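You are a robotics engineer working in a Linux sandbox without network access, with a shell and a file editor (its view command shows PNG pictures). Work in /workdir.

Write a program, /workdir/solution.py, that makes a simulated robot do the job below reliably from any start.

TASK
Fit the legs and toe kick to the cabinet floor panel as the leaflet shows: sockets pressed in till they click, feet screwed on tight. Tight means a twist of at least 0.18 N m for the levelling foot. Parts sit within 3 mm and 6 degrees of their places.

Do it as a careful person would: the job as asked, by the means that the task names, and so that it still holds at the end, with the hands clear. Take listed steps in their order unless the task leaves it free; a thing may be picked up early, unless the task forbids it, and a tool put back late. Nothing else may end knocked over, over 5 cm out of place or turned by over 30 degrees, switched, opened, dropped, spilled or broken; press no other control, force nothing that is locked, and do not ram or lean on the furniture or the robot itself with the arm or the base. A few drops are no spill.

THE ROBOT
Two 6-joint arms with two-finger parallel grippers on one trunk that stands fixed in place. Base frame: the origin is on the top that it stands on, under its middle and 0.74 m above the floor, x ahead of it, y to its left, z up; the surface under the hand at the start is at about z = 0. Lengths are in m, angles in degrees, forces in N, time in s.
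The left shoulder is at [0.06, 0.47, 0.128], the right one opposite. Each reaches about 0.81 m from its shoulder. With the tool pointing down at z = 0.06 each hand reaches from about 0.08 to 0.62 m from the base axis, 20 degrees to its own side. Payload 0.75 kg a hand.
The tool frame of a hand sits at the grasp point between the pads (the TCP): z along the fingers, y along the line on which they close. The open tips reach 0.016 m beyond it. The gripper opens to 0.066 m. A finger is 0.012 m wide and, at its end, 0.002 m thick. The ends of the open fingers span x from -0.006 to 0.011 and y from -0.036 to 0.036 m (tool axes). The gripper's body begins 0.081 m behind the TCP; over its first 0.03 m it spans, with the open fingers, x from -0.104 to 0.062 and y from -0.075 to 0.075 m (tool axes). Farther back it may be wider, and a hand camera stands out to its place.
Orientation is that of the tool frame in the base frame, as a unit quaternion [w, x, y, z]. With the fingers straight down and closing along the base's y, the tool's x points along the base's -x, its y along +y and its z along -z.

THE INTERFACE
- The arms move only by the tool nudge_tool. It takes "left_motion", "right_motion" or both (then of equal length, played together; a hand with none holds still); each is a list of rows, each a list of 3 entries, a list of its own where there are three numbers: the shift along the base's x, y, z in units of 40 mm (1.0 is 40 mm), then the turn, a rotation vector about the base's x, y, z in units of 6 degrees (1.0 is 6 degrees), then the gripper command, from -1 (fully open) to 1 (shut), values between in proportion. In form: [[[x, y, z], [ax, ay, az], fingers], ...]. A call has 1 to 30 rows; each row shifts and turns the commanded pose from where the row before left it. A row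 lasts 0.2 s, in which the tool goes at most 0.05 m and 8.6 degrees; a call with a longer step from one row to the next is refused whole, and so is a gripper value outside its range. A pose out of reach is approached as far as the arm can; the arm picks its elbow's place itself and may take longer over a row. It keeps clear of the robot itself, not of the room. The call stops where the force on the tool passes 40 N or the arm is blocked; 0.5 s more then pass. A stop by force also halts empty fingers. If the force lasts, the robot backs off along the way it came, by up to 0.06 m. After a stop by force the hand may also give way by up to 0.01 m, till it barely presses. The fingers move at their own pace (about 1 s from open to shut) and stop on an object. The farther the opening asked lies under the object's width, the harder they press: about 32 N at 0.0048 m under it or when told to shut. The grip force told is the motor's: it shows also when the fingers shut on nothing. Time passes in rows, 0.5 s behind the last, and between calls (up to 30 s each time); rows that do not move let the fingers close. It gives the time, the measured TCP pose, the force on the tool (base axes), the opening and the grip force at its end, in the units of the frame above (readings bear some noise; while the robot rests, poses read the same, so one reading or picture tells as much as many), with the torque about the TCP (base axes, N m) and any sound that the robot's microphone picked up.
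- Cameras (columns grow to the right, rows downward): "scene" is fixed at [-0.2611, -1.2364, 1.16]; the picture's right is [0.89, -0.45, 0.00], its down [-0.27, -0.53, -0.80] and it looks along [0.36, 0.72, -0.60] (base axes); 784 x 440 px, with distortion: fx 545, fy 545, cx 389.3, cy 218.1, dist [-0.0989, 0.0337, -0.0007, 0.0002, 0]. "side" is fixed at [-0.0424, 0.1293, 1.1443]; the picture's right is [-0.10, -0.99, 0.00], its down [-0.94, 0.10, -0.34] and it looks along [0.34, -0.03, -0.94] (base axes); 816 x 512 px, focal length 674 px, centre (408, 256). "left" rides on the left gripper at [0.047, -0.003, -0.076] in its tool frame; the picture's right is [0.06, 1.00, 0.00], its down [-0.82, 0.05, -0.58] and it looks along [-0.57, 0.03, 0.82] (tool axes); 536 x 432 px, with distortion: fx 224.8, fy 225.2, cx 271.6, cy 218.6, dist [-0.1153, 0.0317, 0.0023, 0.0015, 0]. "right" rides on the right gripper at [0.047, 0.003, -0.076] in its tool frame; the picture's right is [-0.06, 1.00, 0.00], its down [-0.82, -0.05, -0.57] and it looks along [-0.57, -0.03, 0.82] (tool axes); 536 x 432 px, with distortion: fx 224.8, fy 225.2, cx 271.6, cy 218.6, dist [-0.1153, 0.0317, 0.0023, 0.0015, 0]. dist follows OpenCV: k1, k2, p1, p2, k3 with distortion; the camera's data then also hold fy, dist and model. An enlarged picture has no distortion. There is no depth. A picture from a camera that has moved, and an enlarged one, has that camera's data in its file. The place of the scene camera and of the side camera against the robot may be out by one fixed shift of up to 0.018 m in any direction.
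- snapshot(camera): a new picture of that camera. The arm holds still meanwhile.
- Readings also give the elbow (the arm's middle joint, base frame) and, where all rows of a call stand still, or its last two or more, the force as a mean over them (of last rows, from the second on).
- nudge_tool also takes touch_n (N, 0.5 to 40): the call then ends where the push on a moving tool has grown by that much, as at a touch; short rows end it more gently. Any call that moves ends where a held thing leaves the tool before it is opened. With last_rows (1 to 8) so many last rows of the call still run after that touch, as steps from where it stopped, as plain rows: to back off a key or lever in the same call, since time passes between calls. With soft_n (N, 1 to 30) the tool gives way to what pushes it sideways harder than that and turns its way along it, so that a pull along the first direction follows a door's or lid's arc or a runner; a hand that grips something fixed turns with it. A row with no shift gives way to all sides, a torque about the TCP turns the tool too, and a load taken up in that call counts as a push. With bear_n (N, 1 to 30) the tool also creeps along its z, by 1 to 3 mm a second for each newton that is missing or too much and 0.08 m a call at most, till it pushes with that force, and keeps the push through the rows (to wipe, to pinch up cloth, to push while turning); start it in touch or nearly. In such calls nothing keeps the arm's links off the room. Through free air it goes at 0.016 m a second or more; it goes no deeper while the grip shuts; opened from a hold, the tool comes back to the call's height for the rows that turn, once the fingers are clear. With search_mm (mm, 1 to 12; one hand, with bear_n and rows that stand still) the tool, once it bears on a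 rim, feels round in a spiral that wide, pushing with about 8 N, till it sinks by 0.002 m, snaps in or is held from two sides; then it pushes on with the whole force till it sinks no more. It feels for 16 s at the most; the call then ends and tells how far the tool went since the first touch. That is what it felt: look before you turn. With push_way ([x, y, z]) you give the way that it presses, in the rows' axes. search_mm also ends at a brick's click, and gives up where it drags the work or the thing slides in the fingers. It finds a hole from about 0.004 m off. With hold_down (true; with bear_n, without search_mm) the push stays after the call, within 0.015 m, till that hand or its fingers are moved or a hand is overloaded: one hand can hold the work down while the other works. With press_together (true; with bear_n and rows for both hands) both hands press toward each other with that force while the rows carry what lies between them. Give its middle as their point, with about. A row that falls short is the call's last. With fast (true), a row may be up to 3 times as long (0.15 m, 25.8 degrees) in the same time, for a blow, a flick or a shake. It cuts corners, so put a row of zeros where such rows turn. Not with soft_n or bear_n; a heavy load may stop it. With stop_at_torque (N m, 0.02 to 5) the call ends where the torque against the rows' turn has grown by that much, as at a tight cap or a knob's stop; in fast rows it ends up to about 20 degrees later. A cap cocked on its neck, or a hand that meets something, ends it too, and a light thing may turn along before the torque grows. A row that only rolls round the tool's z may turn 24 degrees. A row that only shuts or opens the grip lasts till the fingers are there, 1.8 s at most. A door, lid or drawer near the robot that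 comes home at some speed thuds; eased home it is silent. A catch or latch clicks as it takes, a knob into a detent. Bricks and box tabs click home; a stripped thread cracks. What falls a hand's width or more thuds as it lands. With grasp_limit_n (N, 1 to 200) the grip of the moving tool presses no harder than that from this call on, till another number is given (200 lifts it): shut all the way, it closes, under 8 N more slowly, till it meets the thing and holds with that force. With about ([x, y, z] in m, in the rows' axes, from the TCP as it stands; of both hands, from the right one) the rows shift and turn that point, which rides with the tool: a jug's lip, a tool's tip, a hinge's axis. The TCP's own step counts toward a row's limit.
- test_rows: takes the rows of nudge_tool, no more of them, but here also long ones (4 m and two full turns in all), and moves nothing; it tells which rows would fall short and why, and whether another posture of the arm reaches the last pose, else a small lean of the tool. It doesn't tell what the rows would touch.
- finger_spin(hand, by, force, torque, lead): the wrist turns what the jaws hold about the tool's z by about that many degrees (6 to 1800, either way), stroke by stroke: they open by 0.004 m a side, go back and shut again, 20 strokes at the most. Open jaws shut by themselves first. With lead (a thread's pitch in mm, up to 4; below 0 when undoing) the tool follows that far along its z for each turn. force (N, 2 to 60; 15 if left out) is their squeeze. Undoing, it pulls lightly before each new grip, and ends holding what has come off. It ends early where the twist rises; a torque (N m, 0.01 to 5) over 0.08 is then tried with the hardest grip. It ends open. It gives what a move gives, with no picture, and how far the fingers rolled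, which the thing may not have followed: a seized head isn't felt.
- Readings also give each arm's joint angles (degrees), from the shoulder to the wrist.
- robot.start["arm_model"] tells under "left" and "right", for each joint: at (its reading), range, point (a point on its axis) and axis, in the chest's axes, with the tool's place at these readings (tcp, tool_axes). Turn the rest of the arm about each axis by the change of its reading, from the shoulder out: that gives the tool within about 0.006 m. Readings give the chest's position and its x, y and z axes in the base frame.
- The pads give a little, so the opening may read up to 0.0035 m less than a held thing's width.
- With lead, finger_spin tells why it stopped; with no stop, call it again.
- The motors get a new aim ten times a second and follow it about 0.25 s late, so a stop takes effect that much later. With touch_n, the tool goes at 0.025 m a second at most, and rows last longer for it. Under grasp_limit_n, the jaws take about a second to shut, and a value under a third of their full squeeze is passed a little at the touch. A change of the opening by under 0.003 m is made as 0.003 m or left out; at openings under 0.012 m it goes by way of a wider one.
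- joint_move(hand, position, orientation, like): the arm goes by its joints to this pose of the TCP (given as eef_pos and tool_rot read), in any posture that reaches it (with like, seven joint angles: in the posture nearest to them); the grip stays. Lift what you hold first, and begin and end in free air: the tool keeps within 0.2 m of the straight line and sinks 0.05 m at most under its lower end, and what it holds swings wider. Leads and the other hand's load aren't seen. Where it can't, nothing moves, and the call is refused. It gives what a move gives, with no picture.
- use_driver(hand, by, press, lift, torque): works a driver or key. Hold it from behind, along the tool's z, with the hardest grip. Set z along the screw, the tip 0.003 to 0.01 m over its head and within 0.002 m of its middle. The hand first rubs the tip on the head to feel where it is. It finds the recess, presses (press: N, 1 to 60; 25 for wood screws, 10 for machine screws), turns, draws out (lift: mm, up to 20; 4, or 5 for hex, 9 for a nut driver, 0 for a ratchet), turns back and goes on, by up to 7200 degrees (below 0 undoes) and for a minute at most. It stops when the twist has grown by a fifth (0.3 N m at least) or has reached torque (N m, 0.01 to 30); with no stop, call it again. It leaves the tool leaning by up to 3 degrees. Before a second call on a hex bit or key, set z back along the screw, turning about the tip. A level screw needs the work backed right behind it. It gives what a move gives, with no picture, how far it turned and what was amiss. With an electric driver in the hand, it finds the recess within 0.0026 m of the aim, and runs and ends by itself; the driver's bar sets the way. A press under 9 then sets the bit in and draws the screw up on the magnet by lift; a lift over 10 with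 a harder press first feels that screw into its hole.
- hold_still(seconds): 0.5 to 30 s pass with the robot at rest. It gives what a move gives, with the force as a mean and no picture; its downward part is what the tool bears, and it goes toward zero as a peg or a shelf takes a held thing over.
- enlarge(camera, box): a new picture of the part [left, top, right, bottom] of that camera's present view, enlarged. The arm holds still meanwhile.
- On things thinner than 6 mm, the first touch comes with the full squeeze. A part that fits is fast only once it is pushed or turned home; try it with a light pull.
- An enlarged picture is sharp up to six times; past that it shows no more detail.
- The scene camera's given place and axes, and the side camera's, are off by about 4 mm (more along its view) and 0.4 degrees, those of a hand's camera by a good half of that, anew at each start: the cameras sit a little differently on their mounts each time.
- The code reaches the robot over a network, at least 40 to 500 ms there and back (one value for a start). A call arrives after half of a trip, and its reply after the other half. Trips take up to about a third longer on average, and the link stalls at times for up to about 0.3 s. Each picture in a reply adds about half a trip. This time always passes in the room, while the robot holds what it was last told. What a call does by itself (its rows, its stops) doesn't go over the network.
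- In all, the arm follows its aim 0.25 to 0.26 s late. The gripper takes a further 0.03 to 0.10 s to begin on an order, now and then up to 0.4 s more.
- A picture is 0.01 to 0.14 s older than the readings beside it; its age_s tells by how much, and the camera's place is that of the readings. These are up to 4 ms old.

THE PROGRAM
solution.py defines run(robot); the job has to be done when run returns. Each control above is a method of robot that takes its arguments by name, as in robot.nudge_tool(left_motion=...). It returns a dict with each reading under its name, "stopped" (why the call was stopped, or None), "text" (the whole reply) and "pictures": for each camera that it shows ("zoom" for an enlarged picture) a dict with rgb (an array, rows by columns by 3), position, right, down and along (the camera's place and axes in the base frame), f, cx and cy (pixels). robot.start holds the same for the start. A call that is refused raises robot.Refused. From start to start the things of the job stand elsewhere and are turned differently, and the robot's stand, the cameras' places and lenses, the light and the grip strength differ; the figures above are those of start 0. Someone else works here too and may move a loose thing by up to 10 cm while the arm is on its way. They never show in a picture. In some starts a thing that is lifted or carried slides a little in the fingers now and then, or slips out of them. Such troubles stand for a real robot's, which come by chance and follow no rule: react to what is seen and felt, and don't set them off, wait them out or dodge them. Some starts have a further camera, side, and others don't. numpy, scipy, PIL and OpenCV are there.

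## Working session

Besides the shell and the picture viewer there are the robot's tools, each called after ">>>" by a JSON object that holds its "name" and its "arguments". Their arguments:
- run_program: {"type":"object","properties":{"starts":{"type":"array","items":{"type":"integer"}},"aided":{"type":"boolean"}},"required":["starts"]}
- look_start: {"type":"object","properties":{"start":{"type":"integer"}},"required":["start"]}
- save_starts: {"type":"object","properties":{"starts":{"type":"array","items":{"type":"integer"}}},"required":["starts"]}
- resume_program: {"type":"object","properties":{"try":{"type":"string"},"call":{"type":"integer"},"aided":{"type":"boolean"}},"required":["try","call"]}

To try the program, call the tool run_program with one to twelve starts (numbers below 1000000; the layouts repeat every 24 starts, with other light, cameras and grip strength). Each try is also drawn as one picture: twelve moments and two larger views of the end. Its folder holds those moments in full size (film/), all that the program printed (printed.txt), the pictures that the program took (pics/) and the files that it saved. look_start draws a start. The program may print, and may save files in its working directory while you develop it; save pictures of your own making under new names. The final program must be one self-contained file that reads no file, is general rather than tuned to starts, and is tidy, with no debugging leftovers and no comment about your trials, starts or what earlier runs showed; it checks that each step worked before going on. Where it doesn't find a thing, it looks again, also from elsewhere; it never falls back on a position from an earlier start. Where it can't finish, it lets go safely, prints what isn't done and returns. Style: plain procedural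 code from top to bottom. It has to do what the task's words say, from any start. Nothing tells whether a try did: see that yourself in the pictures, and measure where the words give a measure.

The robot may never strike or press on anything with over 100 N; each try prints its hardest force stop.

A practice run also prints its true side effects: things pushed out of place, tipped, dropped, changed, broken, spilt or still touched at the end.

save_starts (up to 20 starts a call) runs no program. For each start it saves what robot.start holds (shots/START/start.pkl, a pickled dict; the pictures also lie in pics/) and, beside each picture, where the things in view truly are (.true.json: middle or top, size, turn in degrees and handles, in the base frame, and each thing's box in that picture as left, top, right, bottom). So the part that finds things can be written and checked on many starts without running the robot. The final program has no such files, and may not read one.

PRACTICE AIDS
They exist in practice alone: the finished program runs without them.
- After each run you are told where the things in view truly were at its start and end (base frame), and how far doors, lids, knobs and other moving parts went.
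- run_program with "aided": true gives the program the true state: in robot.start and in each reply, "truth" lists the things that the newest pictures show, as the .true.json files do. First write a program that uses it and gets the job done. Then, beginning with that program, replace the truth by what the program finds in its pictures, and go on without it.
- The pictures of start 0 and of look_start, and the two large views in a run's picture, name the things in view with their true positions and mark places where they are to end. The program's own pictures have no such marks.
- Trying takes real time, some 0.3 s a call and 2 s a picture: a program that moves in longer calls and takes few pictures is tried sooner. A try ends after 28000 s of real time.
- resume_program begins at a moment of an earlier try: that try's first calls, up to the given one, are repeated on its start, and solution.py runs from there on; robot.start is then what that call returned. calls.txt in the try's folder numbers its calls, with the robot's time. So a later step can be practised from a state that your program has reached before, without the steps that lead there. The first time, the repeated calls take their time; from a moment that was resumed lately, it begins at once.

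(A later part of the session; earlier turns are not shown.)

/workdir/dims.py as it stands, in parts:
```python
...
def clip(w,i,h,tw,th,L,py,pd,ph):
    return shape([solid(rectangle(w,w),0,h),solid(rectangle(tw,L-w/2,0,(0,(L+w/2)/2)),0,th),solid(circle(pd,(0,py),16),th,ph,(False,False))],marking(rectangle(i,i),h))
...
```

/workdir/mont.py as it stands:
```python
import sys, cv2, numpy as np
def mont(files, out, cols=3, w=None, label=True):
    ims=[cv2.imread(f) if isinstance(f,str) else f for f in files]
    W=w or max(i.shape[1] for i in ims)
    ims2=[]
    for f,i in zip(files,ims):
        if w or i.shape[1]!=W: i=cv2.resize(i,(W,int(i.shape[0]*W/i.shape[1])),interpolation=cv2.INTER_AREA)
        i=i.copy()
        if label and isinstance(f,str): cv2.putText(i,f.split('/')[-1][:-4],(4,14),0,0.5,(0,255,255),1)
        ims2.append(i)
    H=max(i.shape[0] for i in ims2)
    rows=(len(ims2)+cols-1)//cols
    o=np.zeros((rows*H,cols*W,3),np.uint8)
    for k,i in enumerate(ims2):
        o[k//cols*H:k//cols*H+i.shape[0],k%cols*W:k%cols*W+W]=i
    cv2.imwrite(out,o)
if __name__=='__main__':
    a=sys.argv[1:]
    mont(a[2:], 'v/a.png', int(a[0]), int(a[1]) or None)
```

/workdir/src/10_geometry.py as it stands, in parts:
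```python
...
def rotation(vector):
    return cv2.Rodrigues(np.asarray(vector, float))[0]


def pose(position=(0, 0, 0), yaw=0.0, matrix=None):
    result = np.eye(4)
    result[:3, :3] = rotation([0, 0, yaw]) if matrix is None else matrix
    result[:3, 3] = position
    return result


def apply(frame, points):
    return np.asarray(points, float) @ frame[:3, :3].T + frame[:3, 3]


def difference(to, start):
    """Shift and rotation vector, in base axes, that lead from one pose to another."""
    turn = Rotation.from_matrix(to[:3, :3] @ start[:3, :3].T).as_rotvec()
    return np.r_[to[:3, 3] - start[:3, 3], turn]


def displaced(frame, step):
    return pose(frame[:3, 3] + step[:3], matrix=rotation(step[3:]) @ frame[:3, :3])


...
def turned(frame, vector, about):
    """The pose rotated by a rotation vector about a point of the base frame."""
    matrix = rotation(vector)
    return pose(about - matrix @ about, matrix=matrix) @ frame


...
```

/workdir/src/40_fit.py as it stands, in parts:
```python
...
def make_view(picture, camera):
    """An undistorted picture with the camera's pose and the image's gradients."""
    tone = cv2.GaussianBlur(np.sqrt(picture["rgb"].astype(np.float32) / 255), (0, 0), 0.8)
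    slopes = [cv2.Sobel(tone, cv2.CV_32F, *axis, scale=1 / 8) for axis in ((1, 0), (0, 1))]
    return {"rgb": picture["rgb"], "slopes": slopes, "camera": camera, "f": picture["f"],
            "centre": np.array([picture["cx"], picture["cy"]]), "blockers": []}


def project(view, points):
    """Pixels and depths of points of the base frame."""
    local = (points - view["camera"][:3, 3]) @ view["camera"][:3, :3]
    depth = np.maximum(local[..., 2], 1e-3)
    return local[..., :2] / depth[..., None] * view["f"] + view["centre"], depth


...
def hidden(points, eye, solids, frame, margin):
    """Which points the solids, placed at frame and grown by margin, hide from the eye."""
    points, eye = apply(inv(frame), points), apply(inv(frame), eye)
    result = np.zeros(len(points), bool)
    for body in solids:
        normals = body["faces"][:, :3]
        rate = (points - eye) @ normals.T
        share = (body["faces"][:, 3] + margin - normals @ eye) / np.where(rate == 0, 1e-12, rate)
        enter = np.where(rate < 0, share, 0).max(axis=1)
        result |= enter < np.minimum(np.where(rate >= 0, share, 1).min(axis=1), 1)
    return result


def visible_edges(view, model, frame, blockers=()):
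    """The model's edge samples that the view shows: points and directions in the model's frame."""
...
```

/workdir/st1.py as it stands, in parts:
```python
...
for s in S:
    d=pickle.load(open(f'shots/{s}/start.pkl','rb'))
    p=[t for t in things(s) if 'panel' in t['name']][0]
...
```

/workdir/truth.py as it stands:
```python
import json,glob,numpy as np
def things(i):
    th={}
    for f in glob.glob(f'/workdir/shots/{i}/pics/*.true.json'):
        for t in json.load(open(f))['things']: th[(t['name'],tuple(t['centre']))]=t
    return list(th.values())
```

View /workdir/v/a.png

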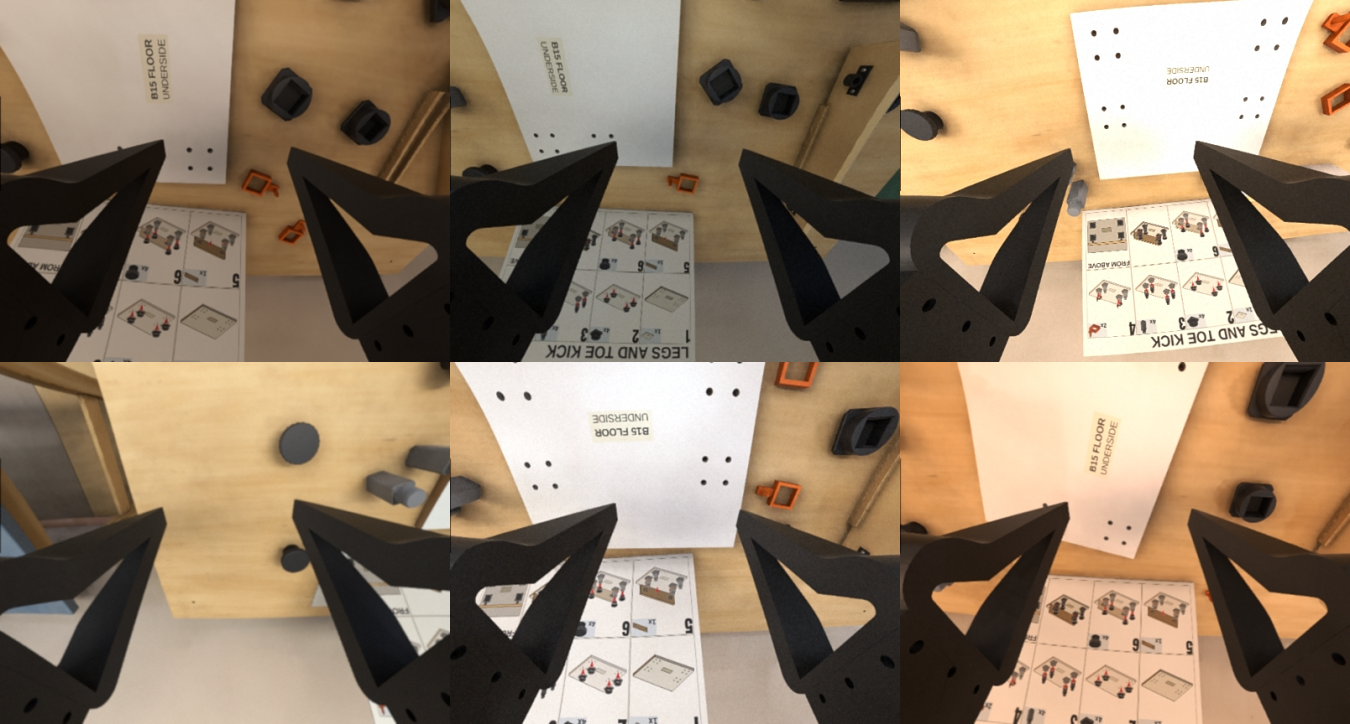

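```bash
cd /workdir && cat > src/00_head.py <<'E'
"""Fits sockets, legs, clips, toe kick and feet to a cabinet floor panel, guided by the hand cameras."""

import cv2
import numpy as np
from numpy.linalg import inv, norm
from scipy.spatial import ConvexHull
from scipy.spatial.transform import Rotation

MM = 0.001
DEG = np.pi / 180
UP = np.array([0.0, 0.0, 1.0])
FAINT_EDGE = 0.008
E
cat > src/20_shapes.py <<'E'


# ---------------------------------------------------------------- shapes (given in millimetres)

def rectangle(width, depth, z, chamfer=0.0, centre=(0, 0)):
    x, y, c = width / 2, depth / 2, chamfer
    corners = [(x, -y), (x, y), (-x, y), (-x, -y)]
    if chamfer:
        corners = [(x, c - y), (x, y - c), (x - c, y), (c - x, y),
                   (-x, y - c), (-x, c - y), (c - x, -y), (x - c, -y)]
    return np.c_[np.add(corners, centre), np.full(len(corners), z)] * MM


def circle(diameter, z, centre=(0, 0), sides=32):
    angles = np.arange(sides) * 2 * np.pi / sides
    return np.c_[diameter / 2 * np.c_[np.cos(angles), np.sin(angles)] + centre, np.full(sides, z)] * MM


def solid(*outlines):
    """The convex body round these outlines: its corners, faces and edges.

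    An edge is (start, end, normals of its two faces, whether it shows between two visible faces).
    """
    hull = ConvexHull(np.concatenate(outlines))
    edges = []
    for i, neighbours in enumerate(hull.neighbors):
        for k, j in enumerate(neighbours):
            one, other = hull.equations[i, :3], hull.equations[j, :3]
            if i < j and one @ other < 0.9999:
                edges.append((*hull.points[np.delete(hull.simplices[i], k)], one, other, one @ other < 0.6))
    return {"corners": hull.points, "faces": np.unique(hull.equations.round(6), axis=0), "edges": edges}


def block(width, depth, bottom, top, chamfer=0.0, centre=(0, 0)):
    return solid(*(rectangle(width, depth, z, chamfer, centre) for z in (bottom, top)))


def cylinder(diameter, bottom, top, centre=(0, 0), sides=32):
    return solid(*(circle(diameter, z, centre, sides) for z in (bottom, top)))


def opening(outline):
    """The edges of an opening in a face that looks up."""
    return [(a, b, UP, UP, True) for a, b in zip(outline, np.roll(outline, -1, axis=0))]


def shape(solids, openings=(), step=2.0):
    """Solids and sample points along their edges, about one step apart."""
    samples = []
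    for a, b, one, other, sharp in [edge for body in solids for edge in body["edges"]] + list(openings):
        count = max(1, round(norm(b - a) / (step * MM)))
        for share in (np.arange(count) + 0.5) / count:
            samples.append(np.r_[a + share * (b - a), (b - a) / norm(b - a), one, other, sharp])
    return {"solids": solids, "samples": np.array(samples)}
E
python3 - <<'E'
s=open('/workdir/src/40_fit.py').read()
s=s.replace('share = (body["faces"][:, 3] + margin - normals @ eye)','share = (margin - body["faces"][:, 3] - normals @ eye)')
open('/workdir/src/40_fit.py','w').write(s)
E
cat > src/50_arm.py <<'E'


# ---------------------------------------------------------------- the arms

UPPER_ARM = np.array([0.05955, 0.0, 0.3])
FOREARM = 0.3
WRIST_TO_TOOL = 0.1998
LONGEST_REACH = 0.596
JOINT_RANGES = np.array([[-168, 168], [-97, 64], [25, 172], [-100, 100], [12, 119], [-167, 167]]) * DEG
JOINT_PLAY = np.array([0.3, 0.55, 0.38, 0.09, 0.07, 0.2]) * DEG
WIDEST_GAP = 66 * MM


def pitch(angle):
    return pose(matrix=rotation([0, angle, 0]))


def forward(arm, joints):
    """The tool's pose at these six joint angles."""
    spin = -arm["side"]
    elbow = pose(arm["shoulder"], spin * joints[0]) @ pitch(joints[1]) @ pose(UPPER_ARM) @ pitch(joints[2])
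    wrist = elbow @ pose(FOREARM * UP, spin * joints[3]) @ pitch(joints[4])
    return wrist @ pose(WRIST_TO_TOOL * UP, spin * joints[5])


def wrist_of(tool):
    return tool[:3, 3] - WRIST_TO_TOOL * tool[:3, 2]


def inverse(arm, tool):
    """The joint angles for this pose of the tool, elbow up; the arm stretches towards a pose out of reach."""
    x, y, z = wrist_of(tool) - arm["shoulder"]
    upper, kink = norm(UPPER_ARM), np.arctan2(UPPER_ARM[0], UPPER_ARM[2])
    bend = np.arccos(np.clip((x * x + y * y + z * z - upper ** 2 - FOREARM ** 2) / (2 * upper * FOREARM), -1, 1))
    lean = np.arctan2(np.hypot(x, y), z) - np.arctan2(FOREARM * np.sin(bend), upper + FOREARM * np.cos(bend))
    bearing, spin = np.arctan2(y, x), -arm["side"]
    rest = (pose(yaw=bearing) @ pitch(lean + bend))[:3, :3].T @ tool[:3, :3]
    return np.array([spin * bearing, lean - kink, bend + kink, spin * np.arctan2(rest[1, 2], rest[0, 2]),
                     np.arccos(np.clip(rest[2, 2], -1, 1)), spin * np.arctan2(rest[2, 1], -rest[2, 0])])


def in_reach(arm, tool):
    joints = inverse(arm, tool)
    return (norm(wrist_of(tool) - arm["shoulder"]) <= LONGEST_REACH
            and np.all((joints > JOINT_RANGES[:, 0]) & (joints < JOINT_RANGES[:, 1])))


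def tool_down(position, yaw):
    """Fingers straight down, with the camera looking along the heading yaw."""
    return pose(position, yaw) @ pitch(np.pi)


def camera_pose(picture):
    axes = np.c_[picture["right"], picture["down"], picture["along"]]
    return pose(picture["position"], matrix=Rotation.from_matrix(axes).as_matrix())


def tool_reading(reply, name):
    turn = Rotation.from_quat(np.roll(reply[name + "_tool_rot"], -1))
    return pose(reply[name + "_eef_pos"], matrix=turn.as_matrix())


def make_arm(start, name, side):
    """An arm's state. The true joint angles are the readings plus the offsets, found by calibration."""
    mount = inv(tool_reading(start, name)) @ camera_pose(start["pictures"][name])
    arm = {"name": name, "side": side, "shoulder": np.array([0.06, 0.47 * side, 0.128]), "given_mount": mount,
           "mount": mount, "offsets": np.zeros(6), "play": np.zeros(6), "opening": WIDEST_GAP, "load": None}
    note_readings(arm, start)
    return arm


def note_readings(arm, reply):
    arm["readings"] = inverse(arm, tool_reading(reply, arm["name"]))
    arm["gap"] = reply[arm["name"] + "_finger_gap"]


def joints_of(arm):
    return arm["readings"] + arm["offsets"]


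def tool_of(arm):
    return forward(arm, joints_of(arm))


def row(arm, step=np.zeros(6)):
    fingers = 1 - 2 * arm["opening"] / WIDEST_GAP
    return [(step[:3] / (40 * MM)).tolist(), (step[3:] / (6 * DEG)).tolist(), float(fingers)]


def nudge(robot, arm, rows, **options):
    reply = robot.nudge_tool(**{arm["name"] + "_motion": rows}, **options)
    note_readings(arm, reply)
    return reply


def rows_along(arm, path, pace=1.0):
    """Rows that lead through these joint angles. Each joint is led ahead by its play, so that it follows at once."""
    rows, joints = [], joints_of(arm)
    command = forward(arm, arm["readings"] + arm["play"])
    for goal in path:
        whole = difference(forward(arm, goal), forward(arm, joints))
        count = int(max(norm(whole[:3]) / (36 * MM), np.abs(goal - joints).max() / (7 * DEG)) / pace) + 1
        moving = np.abs(goal - joints) > np.maximum(JOINT_PLAY / 8, 0.02 * DEG)
        arm["play"] = np.where(moving, np.sign(goal - joints) * JOINT_PLAY, arm["play"])
        for between in np.linspace(joints, goal, count + 1)[1:]:
            following = forward(arm, between - arm["offsets"] + arm["play"])
            step = difference(following, command)
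            parts = int(max(norm(step[:3]) / (49 * MM), norm(step[3:]) / (8.5 * DEG))) + 1
            rows += [row(arm, step / parts)] * parts
            command = following
        joints = goal
    return rows


def move(robot, arm, path, pace=1.0, rest=1, **options):
    """Lead the arm through a list of joint angles. Gives the last reply, which tells whether it was stopped."""
    small = np.abs(path[-1] - joints_of(arm)) < 1.5 * DEG
    rows = rows_along(arm, path, pace) + [row(arm)] * rest
    for first in range(0, len(rows), 30):
        reply = nudge(robot, arm, rows[first:first + 30], **options)
        if reply["stopped"]:
            return reply
    arm["play"] = np.clip(arm["play"] + small * (path[-1] - joints_of(arm)), -JOINT_PLAY, JOINT_PLAY)
    return reply


def line(arm, start, goal):
    """Joint angles along the straight line from one pose of the tool to another."""
    step = difference(goal, start)
    count = int(max(norm(step[:3]) / (18 * MM), norm(step[3:]) / (6 * DEG))) + 1
    return [inverse(arm, displaced(start, step * share)) for share in np.linspace(0, 1, count + 1)[1:]]


def look(robot, arm):
    """The whole view of the arm's camera."""
    height, width = robot.start["pictures"][arm["name"]]["rgb"].shape[:2]
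    return picture_of(robot, arm, [0, 0, width, height])


def picture_of(robot, arm, box):
    picture = robot.enlarge(camera=arm["name"], box=box)["pictures"]["zoom"]
    return picture
E
cat > build.py <<'E'
import glob,sys
s=''.join(open(f).read() for f in sorted(glob.glob('/workdir/src/*.py')))
for f in sys.argv[1:]: s+='\n\n'+open(f).read()
open('/workdir/solution.py','w').write(s)
E
cat > lib.py <<'E'
import glob,pickle,sys,os,json,time
for _f in sorted(glob.glob('/workdir/src/*.py')): exec(compile(open(_f).read(),_f,'exec'))
from mont import mont
from truth import things as true_things
np.set_printoptions(suppress=True,linewidth=200,precision=2)
def overlay(v,items,sc=1,gamma=.7):
    im=(255*(v['rgb'][:,:,::-1]/255.)**gamma).astype(np.uint8); im=cv2.resize(im,None,fx=sc,fy=sc,interpolation=cv2.INTER_CUBIC)
    for it in items:
        m,T=it[:2]; col=it[2] if len(it)>2 else (0,255,0)
        for u in project(v,apply(T,visible_edges(v,m,T)[:,:3]))[0]: cv2.circle(im,tuple(np.round(((u+.5)*sc-.5)*8).astype(int)),6,col,-1,cv2.LINE_AA,3)
    return im
E
python3 - <<'E'
from lib import *
st=pickle.load(open('shots/0/start.pkl','rb'))
for n,s in(('left',1),('right',-1)):
    a=make_arm(st,n,s); print(a['readings']/DEG,st[n+'_joint angles'],difference(tool_of(a),tool_reading(st,n))*1000); print(a['mount'].round(4).tolist())
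o=pickle.load(open('runs/009_start12/z.pkl','rb'))
print([(x[3]) for x in o]); print({k:v for k,v in o[0][2].items() if k!='rgb'})
a=make_arm(st,'left',1); L=[]
def fingers(gap):
    g=gap/MM/2
    return [solid(rectangle(12,2,16,centre=(0,s*(g+1))),rectangle(58,22,-55,centre=(0,s*(g+19))),rectangle(58,22,-75,centre=(0,s*(g+19)))) for s in(-1,1)]
for k in (2,3):
    v=make_view(o[k][2],a['mount']); im=overlay(v,[],1.5,.45)
    for b in fingers(o[k][3]):
        for e in b['edges']:
            P=project(v,np.linspace(e[0],e[1],60))[0]
            for u in P:
                if abs(u).max()<2000: cv2.circle(im,tuple((u*1.5).astype(int)),1,(0,255,0),-1)
    L.append(im)
mont(L,'v/a.png',2)
E
```

```text
[40.68  7.62 83.53 -0.01 90.07 40.34] [40.7, 7.6, 0.0, 83.6, 0.0, 90.1, 40.3] [-0.  0.  0.  0.  0. -0.]
[[0.0625, -0.8159, -0.5748, 0.0486], [0.998, 0.0515, 0.0353, -0.0026], [0.0008, -0.5759, 0.8176, -0.0757], [0.0, 0.0, 0.0, 1.0]]
[53.77 24.62 58.83 -0.06 97.79 53.42] [53.8, 24.6, 0.0, 58.8, 0.0, 97.7, 53.3] [ 0.  0. -0.  0. -0. -0.]
[[-0.057, -0.817, -0.5738, 0.047], [0.9984, -0.0468, -0.0326, 0.0023], [-0.0002, -0.5747, 0.8183, -0.0753], [0.0, 0.0, 0.0, 1.0]]
[0.0659, 0.0659, 0.0659, 0.0329, 0.0329]
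{'position': array([0.33, 0.16, 0.2 ]), 'right': array([0.72, 0.66, 0.21]), 'down': array([-0.53,  0.32,  0.79]), 'along': array([ 0.45, -0.68,  0.58]), 'f': 201.2, 'cx': 273.3, 'cy': 221.2, 'age_s': 0.026}
```

View /workdir/v/a.png

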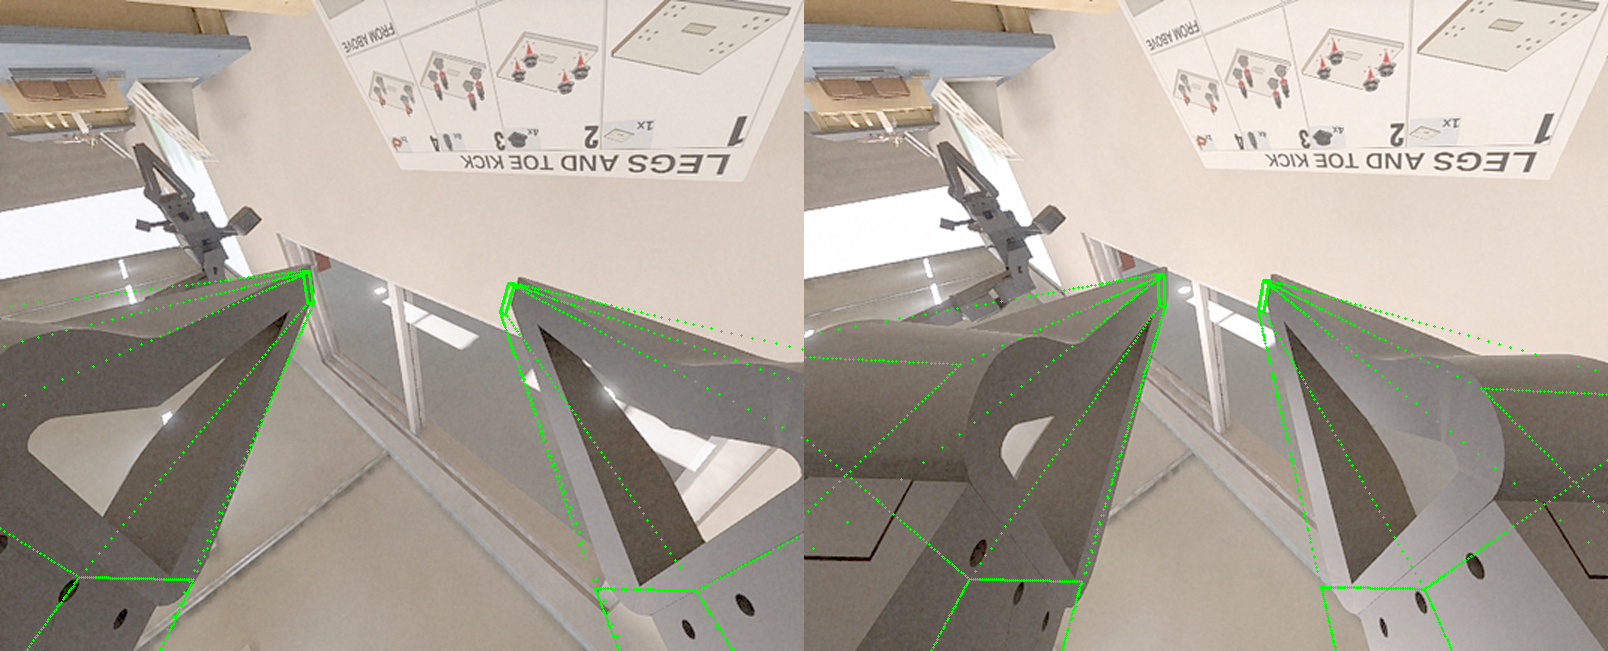

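```bash
cd /workdir && python3 - <<'E'
from lib import *
o=pickle.load(open('runs/009_start12/z.pkl','rb'))
L=[]
for k in (0,1,2,3):
    M,z=o[k][:2]; v=make_view(z,camera_pose(z)); im=overlay(v,[],1,.5)
    for zz in range(-140,21,20):
        for ax in (0,1):
            for t in range(-100,101,20):
                p=np.array([0,0,zz],float); p[ax]=t
                u=project(v,apply(M,p*MM))[0]; cv2.circle(im,tuple(u.astype(int)),2 if t or zz else 5,(0,255,0) if ax else (0,0,255),-1)
    L.append(im)
mont(L,'v/a.png',2,700)
E
```

```text
(no output)
```

View /workdir/v/a.png

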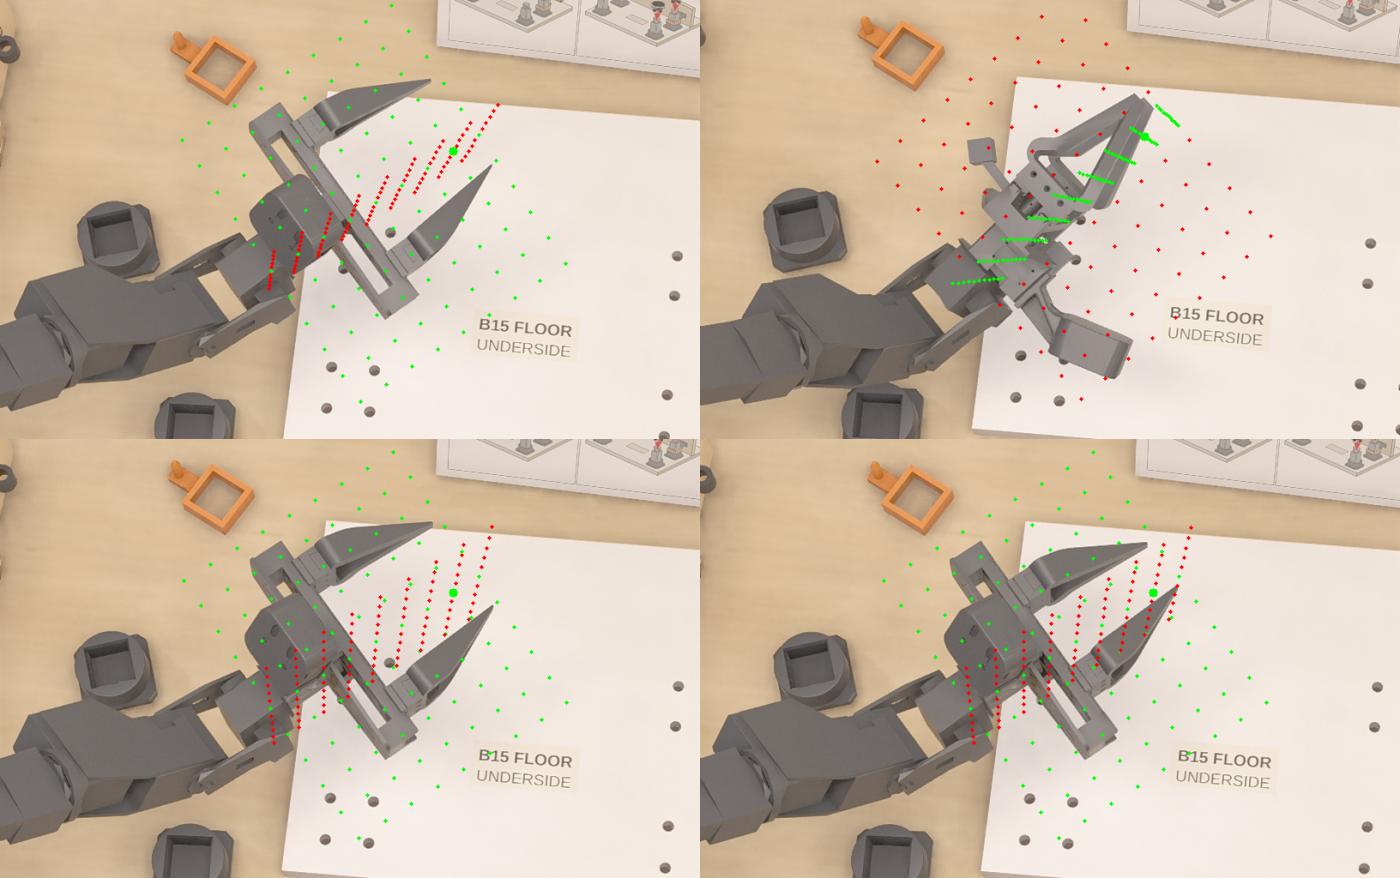

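```bash
cd /workdir && python3 - <<'E'
from lib import *
for s in (0,1,2,3,24):
    st=pickle.load(open(f'shots/{s}/start.pkl','rb')); a=make_arm(st,'left',1); print(s,a['mount'][:3,3]*1000,Rotation.from_matrix(a['mount'][:3,:3]).as_rotvec()/DEG,st['pictures']['left']['cx'])
s=open('src/50_arm.py').read()
s=s[:s.index('def look(robot')]+'''def fingers(gap):
    """The two fingers in the tool's frame."""
    inner = gap / MM / 2
    return [solid(rectangle(13, 2, 16, centre=(0, side * (inner + 1))),
                  *(rectangle(64, 28, z, centre=(0, side * (inner + 20))) for z in (-52, -80))) for side in (-1, 1)]


def look(robot, arm, around=None):
    """A view from the arm's camera: all of it, or enlarged round some points of the base frame."""
    lens = robot.start["pictures"][arm["name"]]
    size = np.array(lens["rgb"].shape[1::-1])
    low, high = np.zeros(2), size
    if around is not None:
        local = apply(inv(tool_of(arm) @ arm["mount"]), around)
        flat = np.clip(local[:, :2] / np.maximum(local[:, 2:], 0.01), -1.5, 1.5)
        pixels = flat * (1 + lens["dist"][0] * np.minimum(np.sum(flat ** 2, axis=1), 1))[:, None] * lens["f"]
        half = size * np.clip(np.max(np.ptp(pixels, axis=0) / size) / 2 + 0.04, 0.1, 0.5)
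        middle = np.clip((pixels.min(axis=0) + pixels.max(axis=0)) / 2 + [lens["cx"], lens["cy"]], half, size - half)
        low, high = middle - half, middle + half
    picture = robot.enlarge(camera=arm["name"], box=[int(edge) for edge in (*low, *high)])["pictures"]["zoom"]
    arm["readings"] = inverse(arm, camera_pose(picture) @ inv(arm["given_mount"]))
    view = make_view(picture, tool_of(arm) @ arm["mount"])
    view.update(arm=arm, readings=arm["readings"], blockers=[(fingers(arm["gap"]), tool_of(arm), 2 * MM)])
    return view
'''
open('src/50_arm.py','w').write(s)
E
mkdir -p dev; cat > dev/collect.py <<'E'
import pickle
def station(arm,bearing,radius,z,lean=0.,roll=0.):
    b=-arm['side']*bearing*DEG
    return pose(arm['shoulder']*[1,1,0],b)@pose([radius,0,z])@pitch(np.pi-lean*DEG)@pose(yaw=-arm['side']*roll*DEG)
def aimed(arm,position,target,roll):
    b=np.arctan2(*(position-arm['shoulder'])[1::-1])
    T=tool_down(position,b+arm['side']*roll*DEG)
    for _ in range(3):
        ray=target-(T@arm['mount'])[:3,3]; ray/=norm(ray); sight=T[:3,:3]@[-.12,0,.99]
        T=turned(T,np.cross(sight,ray),position)
    return T
def run(robot):
    arms=[make_arm(robot.start,n,s) for n,s in(('left',1),('right',-1))]; out=[]
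    def go(arm,T):
        r=move(robot,arm,[inverse(arm,T)],rest=2); 
        if r['stopped'] or not in_reach(arm,T): print('!',r['stopped'],in_reach(arm,T),(inverse(arm,T)/DEG).round())
    def shot(arm,tag):
        v=look(robot,arm); out.append((arm['name'],tag,arm['readings'],{'rgb':v['rgb'],'f':v['f'],'cx':v['centre'][0],'cy':v['centre'][1]}))
    for arm in arms: go(arm,station(arm,0,.3,.28))
    P=np.array([t for t in robot.start['truth'] if 'panel' in t['name']][0]['centre'])
    for arm in arms:
        for b,r,l in ((-30,.27,0),(5,.27,0),(40,.27,0),(75,.27,0),(80,.44,0),(58,.44,0),(40,.5,18),(8,.5,18),(-22,.5,18)):
            go(arm,station(arm,b,r,.28,l)); shot(arm,'survey')
        b0=-arm['side']*np.arctan2(*(P-arm['shoulder'])[1::-1])/DEG
        for db,r,z,roll in ((-12,.3,.3,0),(0,.36,.17,70),(14,.46,.2,100),(0,.52,.17,0),(10,.5,.22,-50),(-8,.44,.27,-100)):
            go(arm,aimed(arm,station(arm,b0+db,r,z)[:3,3],P,roll)); shot(arm,'calib')
        go(arm,station(arm,0,.3,.28))
    pickle.dump((robot.start,out),open('z.pkl','wb'))
E
python3 build.py dev/collect.py
```

```text
0 [ 48.6   -2.62 -75.67] [-28.12 -26.48  83.46] 271.6
1 [ 45.82  -1.66 -76.01] [-28.18 -26.43  83.52] 271.6
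2 [ 48.29  -3.02 -75.79] [-27.94 -26.45  83.74] 271.6
3 [ 46.95  -1.5  -75.69] [-28.1  -26.41  83.56] 271.6
24 [ 47.99  -3.62 -75.7 ] [-28.03 -26.48  83.56] 271.6
```

>>> {"name": "run_program", "arguments": {"starts": [2,4,9,12,14,21], "aided": true}}

```text
start 2: the program ran to its end; ended at 105 s after 66 calls; force stops 0; side effects: none; picture: runs/010_start2/film.png
truly, at the start (base frame, m): cabinet floor panel middle [0.317, -0.07, 0.009], turned -178.0 degrees; square leg middle [0.301, -0.5, 0.044], turned 141.0 degrees; square leg middle [0.435, -0.367, 0.044], turned -103.0 degrees; square leg middle [0.271, -0.278, 0.044], turned -10.0 degrees; square leg middle [0.139, -0.327, 0.044], turned -108.0 degrees; toe kick clip middle [0.487, 0.143, 0.015], turned -18.0 degrees; toe kick clip middle [0.605, 0.237, 0.015], turned 70.0 degrees; toe kick board middle [0.401, 0.467, 0.046], turned 35.0 degrees; leg socket middle [0.189, 0.192, 0.018], turned -88.0 degrees; levelling foot middle [0.551, -0.417, 0.018], turned -10.0 degrees; leg socket middle [0.197, 0.311, 0.018], turned 42.0 degrees; levelling foot middle [0.427, -0.48, 0.018], turned 68.0 degrees; leg socket middle [0.333, 0.149, 0.018], turned 61.0 degrees; levelling foot middle [0.448, -0.294, 0.018], turned 108.0 degrees; leg socket middle [0.358, 0.28, 0.018], turned -117.0 degrees; levelling foot middle [0.289, -0.409, 0.018], turned -144.0 degrees
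truly, at the end (base frame, m): cabinet floor panel middle [0.317, -0.07, 0.009], turned -178.0 degrees; square leg middle [0.301, -0.5, 0.044], turned 141.0 degrees; square leg middle [0.435, -0.367, 0.044], turned -103.0 degrees; square leg middle [0.271, -0.278, 0.044], turned -10.0 degrees; square leg middle [0.139, -0.327, 0.044], turned -108.0 degrees; toe kick clip middle [0.487, 0.143, 0.015], turned -18.0 degrees; toe kick clip middle [0.605, 0.237, 0.015], turned 70.0 degrees; toe kick board middle [0.401, 0.467, 0.046], turned 35.0 degrees; leg socket middle [0.189, 0.192, 0.018], turned -88.0 degrees; levelling foot middle [0.551, -0.417, 0.018], turned -10.0 degrees; leg socket middle [0.197, 0.311, 0.018], turned 42.0 degrees; levelling foot middle [0.427, -0.48, 0.018], turned 68.0 degrees; leg socket middle [0.333, 0.149, 0.018], turned 61.0 degrees; levelling foot middle [0.448, -0.294, 0.018], turned 108.0 degrees; leg socket middle [0.358, 0.28, 0.018], turned -117.0 degrees; levelling foot middle [0.289, -0.409, 0.018], turned -144.0 degrees
! None False [ 66. -24. 142. -16.   7.  79.]
! None False [ 58.  48.  26.  -1. 115.   0.]

start 4: the program ran to its end; ended at 121 s after 66 calls; force stops 0; side effects: none; picture: runs/010_start4/film.png
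truly, at the start (base frame, m): cabinet floor panel middle [0.294, -0.039, 0.009], turned -3.0 degrees; square leg middle [0.401, -0.267, 0.044], turned -18.0 degrees; square leg middle [0.238, -0.307, 0.044], turned -111.0 degrees; square leg middle [0.281, -0.234, 0.044], turned -143.0 degrees; square leg middle [0.527, -0.267, 0.044], turned 162.0 degrees; toe kick clip middle [0.292, 0.288, 0.015], turned 33.0 degrees; toe kick clip middle [0.453, 0.268, 0.015], turned -103.0 degrees; toe kick board middle [0.38, 0.37, 0.056], turned 0.0 degrees; leg socket middle [0.323, 0.178, 0.018], turned 62.0 degrees; levelling foot middle [0.257, -0.465, 0.018], turned 34.0 degrees; leg socket middle [0.053, 0.241, 0.018], turned -7.0 degrees; levelling foot middle [0.388, -0.471, 0.018], turned -106.0 degrees; leg socket middle [0.494, 0.176, 0.018], turned -142.0 degrees; levelling foot middle [0.469, -0.37, 0.018], turned 83.0 degrees; leg socket middle [0.641, 0.209, 0.018], turned -47.0 degrees; levelling foot middle [0.319, -0.359, 0.018], turned -150.0 degrees
truly, at the end (base frame, m): cabinet floor panel middle [0.294, -0.039, 0.009], turned -3.0 degrees; square leg middle [0.401, -0.267, 0.044], turned -18.0 degrees; square leg middle [0.238, -0.307, 0.044], turned -111.0 degrees; square leg middle [0.281, -0.234, 0.044], turned -143.0 degrees; square leg middle [0.527, -0.267, 0.044], turned 162.0 degrees; toe kick clip middle [0.292, 0.288, 0.015], turned 33.0 degrees; toe kick clip middle [0.453, 0.268, 0.015], turned -103.0 degrees; toe kick board middle [0.38, 0.37, 0.056], turned 0.0 degrees; leg socket middle [0.323, 0.178, 0.018], turned 62.0 degrees; levelling foot middle [0.257, -0.465, 0.018], turned 34.0 degrees; leg socket middle [0.053, 0.241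, 0.018], turned -7.0 degrees; levelling foot middle [0.388, -0.471, 0.018], turned -106.0 degrees; leg socket middle [0.494, 0.176, 0.018], turned -142.0 degrees; levelling foot middle [0.469, -0.37, 0.018], turned 83.0 degrees; leg socket middle [0.641, 0.209, 0.018], turned -47.0 degrees; levelling foot middle [0.319, -0.359, 0.018], turned -150.0 degrees

start 9: the program ran to its end; ended at 130 s after 66 calls; force stops 0; side effects: none; picture: runs/010_start9/film.png
truly, at the start (base frame, m): cabinet floor panel middle [0.34, -0.05, 0.009], turned -90.0 degrees; square leg middle [0.202, -0.47, 0.044], turned -32.0 degrees; square leg middle [0.446, -0.285, 0.044], turned 43.0 degrees; square leg middle [0.502, -0.271, 0.044], turned 13.0 degrees; square leg middle [0.054, -0.273, 0.044], turned -107.0 degrees; toe kick clip middle [0.242, 0.196, 0.015], turned 156.0 degrees; toe kick clip middle [0.341, 0.266, 0.015], turned 36.0 degrees; toe kick board middle [0.518, 0.174, 0.046], turned 89.0 degrees; leg socket middle [0.116, 0.141, 0.018], turned 114.0 degrees; levelling foot middle [0.487, -0.395, 0.018], turned 86.0 degrees; leg socket middle [0.139, 0.255, 0.018], turned 3.0 degrees; levelling foot middle [0.32, -0.522, 0.018], turned -17.0 degrees; leg socket middle [0.251, 0.455, 0.018], turned -149.0 degrees; levelling foot middle [0.574, -0.408, 0.018], turned 97.0 degrees; leg socket middle [0.471, 0.468, 0.018], turned 158.0 degrees; levelling foot middle [0.119, -0.184, 0.018], turned 162.0 degrees
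truly, at the end (base frame, m): cabinet floor panel middle [0.34, -0.05, 0.009], turned -90.0 degrees; square leg middle [0.202, -0.47, 0.044], turned -32.0 degrees; square leg middle [0.446, -0.285, 0.044], turned 43.0 degrees; square leg middle [0.502, -0.271, 0.044], turned 13.0 degrees; square leg middle [0.054, -0.273, 0.044], turned -107.0 degrees; toe kick clip middle [0.242, 0.196, 0.015], turned 156.0 degrees; toe kick clip middle [0.341, 0.266, 0.015], turned 36.0 degrees; toe kick board middle [0.518, 0.174, 0.046], turned 89.0 degrees; leg socket middle [0.116, 0.141, 0.018], turned 114.0 degrees; levelling foot middle [0.487, -0.395, 0.018], turned 86.0 degrees; leg socket middle [0.139, 0.255, 0.018], turned 3.0 degrees; levelling foot middle [0.32, -0.522, 0.018], turned -17.0 degrees; leg socket middle [0.251, 0.455, 0.018], turned -149.0 degrees; levelling foot middle [0.574, -0.408, 0.018], turned 97.0 degrees; leg socket middle [0.471, 0.468, 0.018], turned 158.0 degrees; levelling foot middle [0.119, -0.184, 0.018], turned 162.0 degrees
! None False [ 63. -24. 141. -13.   9.  76.]

start 12: the program ran to its end; ended at 108 s after 66 calls; force stops 0; side effects: none; picture: runs/010_start12/film.png
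truly, at the start (base frame, m): cabinet floor panel middle [0.378, 0.046, 0.009], turned -89.0 degrees; square leg middle [0.119, -0.212, 0.044], turned -106.0 degrees; square leg middle [0.437, -0.233, 0.044], turned -72.0 degrees; square leg middle [0.18, -0.051, 0.044], turned 76.0 degrees; square leg middle [0.397, -0.179, 0.044], turned 0.0 degrees; toe kick clip middle [0.121, 0.148, 0.015], turned 148.0 degrees; toe kick clip middle [0.533, 0.318, 0.015], turned -27.0 degrees; toe kick board middle [0.38, 0.47, 0.056], turned 0.0 degrees; leg socket middle [0.054, 0.254, 0.018], turned -173.0 degrees; levelling foot middle [0.378, -0.378, 0.018], turned 25.0 degrees; leg socket middle [0.231, 0.279, 0.018], turned -86.0 degrees; levelling foot middle [0.204, -0.317, 0.018], turned -162.0 degrees; leg socket middle [0.373, 0.361, 0.018], turned 110.0 degrees; levelling foot middle [0.284, -0.195, 0.018], turned -101.0 degrees; leg socket middle [0.324, 0.577, 0.018], turned 115.0 degrees; levelling foot middle [0.579, -0.357, 0.018], turned -176.0 degrees
truly, at the end (base frame, m): cabinet floor panel middle [0.378, 0.046, 0.009], turned -89.0 degrees; square leg middle [0.119, -0.212, 0.044], turned -106.0 degrees; square leg middle [0.437, -0.233, 0.044], turned -72.0 degrees; square leg middle [0.18, -0.051, 0.044], turned 76.0 degrees; square leg middle [0.397, -0.179, 0.044], turned 0.0 degrees; toe kick clip middle [0.121, 0.148, 0.015], turned 148.0 degrees; toe kick clip middle [0.533, 0.318, 0.015], turned -27.0 degrees; toe kick board middle [0.38, 0.47, 0.056], turned 0.0 degrees; leg socket middle [0.054, 0.254, 0.018], turned -173.0 degrees; levelling foot middle [0.378, -0.378, 0.018], turned 25.0 degrees; leg socket middle [0.231, 0.279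, 0.018], turned -86.0 degrees; levelling foot middle [0.204, -0.317, 0.018], turned -162.0 degrees; leg socket middle [0.373, 0.361, 0.018], turned 110.0 degrees; levelling foot middle [0.284, -0.195, 0.018], turned -101.0 degrees; leg socket middle [0.324, 0.577, 0.018], turned 115.0 degrees; levelling foot middle [0.579, -0.357, 0.018], turned -176.0 degrees
! None False [ 59. -24. 143. -12.   6.  75.]

start 14: the program ran to its end; ended at 117 s after 66 calls; force stops 0; side effects: none; picture: runs/010_start14/film.png
truly, at the start (base frame, m): cabinet floor panel middle [0.266, 0.06, 0.009], turned 0.0 degrees; square leg middle [0.058, -0.299, 0.044], turned 66.0 degrees; square leg middle [0.31, -0.185, 0.044], turned 86.0 degrees; square leg middle [0.539, -0.312, 0.044], turned 101.0 degrees; square leg middle [0.266, -0.242, 0.044], turned 18.0 degrees; toe kick clip middle [0.481, 0.222, 0.015], turned 169.0 degrees; toe kick clip middle [0.467, 0.562, 0.015], turned 122.0 degrees; toe kick board middle [0.38, 0.47, 0.056], turned 0.0 degrees; leg socket middle [0.281, 0.273, 0.018], turned 39.0 degrees; levelling foot middle [0.159, -0.195, 0.018], turned 88.0 degrees; leg socket middle [0.132, 0.308, 0.018], turned -62.0 degrees; levelling foot middle [0.487, -0.393, 0.018], turned 93.0 degrees; leg socket middle [0.302, 0.377, 0.018], turned 178.0 degrees; levelling foot middle [0.268, -0.372, 0.018], turned -95.0 degrees; leg socket middle [0.277, 0.562, 0.018], turned 68.0 degrees; levelling foot middle [0.465, -0.207, 0.018], turned -170.0 degrees
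truly, at the end (base frame, m): cabinet floor panel middle [0.266, 0.06, 0.009], turned 0.0 degrees; square leg middle [0.058, -0.299, 0.044], turned 66.0 degrees; square leg middle [0.31, -0.185, 0.044], turned 86.0 degrees; square leg middle [0.539, -0.312, 0.044], turned 101.0 degrees; square leg middle [0.266, -0.242, 0.044], turned 18.0 degrees; toe kick clip middle [0.481, 0.222, 0.015], turned 169.0 degrees; toe kick clip middle [0.467, 0.562, 0.015], turned 122.0 degrees; toe kick board middle [0.38, 0.47, 0.056], turned 0.0 degrees; leg socket middle [0.281, 0.273, 0.018], turned 39.0 degrees; levelling foot middle [0.159, -0.195, 0.018], turned 88.0 degrees; leg socket middle [0.132, 0.308, 0.018], turned -62.0 degrees; levelling foot middle [0.487, -0.393, 0.018], turned 93.0 degrees; leg socket middle [0.302, 0.377, 0.018], turned 178.0 degrees; levelling foot middle [0.268, -0.372, 0.018], turned -95.0 degrees; leg socket middle [0.277, 0.562, 0.018], turned 68.0 degrees; levelling foot middle [0.465, -0.207, 0.018], turned -170.0 degrees
! None False [ 64.  56.  11.  -1. 127.  -0.]
! None False [ 80.  49.  15. -22. 126. -54.]

start 21: the program ran to its end; ended at 126 s after 66 calls; force stops 0; side effects: none; picture: runs/010_start21/film.png
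truly, at the start (base frame, m): cabinet floor panel middle [0.319, -0.066, 0.009], turned 166.0 degrees; square leg middle [0.51, -0.32, 0.044], turned -12.0 degrees; square leg middle [0.29, -0.52, 0.044], turned -124.0 degrees; square leg middle [0.567, -0.36, 0.044], turned -127.0 degrees; square leg middle [0.232, -0.312, 0.044], turned 103.0 degrees; toe kick clip middle [0.15, 0.255, 0.015], turned -73.0 degrees; toe kick clip middle [0.609, 0.227, 0.015], turned -169.0 degrees; toe kick board middle [0.38, 0.37, 0.056], turned 0.0 degrees; leg socket middle [0.256, 0.189, 0.018], turned -91.0 degrees; levelling foot middle [0.487, -0.436, 0.018], turned -2.0 degrees; leg socket middle [0.23, 0.454, 0.018], turned 160.0 degrees; levelling foot middle [0.211, -0.556, 0.018], turned 72.0 degrees; leg socket middle [0.394, 0.206, 0.018], turned -89.0 degrees; levelling foot middle [0.021, -0.175, 0.018], turned -96.0 degrees; leg socket middle [0.06, 0.153, 0.018], turned -15.0 degrees; levelling foot middle [0.302, -0.363, 0.018], turned 103.0 degrees
truly, at the end (base frame, m): cabinet floor panel middle [0.319, -0.066, 0.009], turned 166.0 degrees; square leg middle [0.51, -0.32, 0.044], turned -12.0 degrees; square leg middle [0.29, -0.52, 0.044], turned -124.0 degrees; square leg middle [0.567, -0.36, 0.044], turned -127.0 degrees; square leg middle [0.232, -0.312, 0.044], turned 103.0 degrees; toe kick clip middle [0.15, 0.255, 0.015], turned -73.0 degrees; toe kick clip middle [0.609, 0.227, 0.015], turned -169.0 degrees; toe kick board middle [0.38, 0.37, 0.056], turned 0.0 degrees; leg socket middle [0.256, 0.189, 0.018], turned -91.0 degrees; levelling foot middle [0.487, -0.436, 0.018], turned -2.0 degrees; leg socket middle [0.23, 0.454, 0.018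], turned 160.0 degrees; levelling foot middle [0.211, -0.556, 0.018], turned 72.0 degrees; leg socket middle [0.394, 0.206, 0.018], turned -89.0 degrees; levelling foot middle [0.021, -0.175, 0.018], turned -96.0 degrees; leg socket middle [0.06, 0.153, 0.018], turned -15.0 degrees; levelling foot middle [0.302, -0.363, 0.018], turned 103.0 degrees
! None False [ 65. -24. 142.  -8.   8.  71.]
! None False [ 58.  45.  32.  -1. 111.   0.]
```

```bash
cd /workdir; ls runs
```

```text
003_start12
004_start12
005_start15
005_start4
005_start7
007_start12
007_start17
007_start20
008_start17
008_start20
009_start12
010_start12
010_start14
010_start2
010_start21
010_start4
010_start9
```

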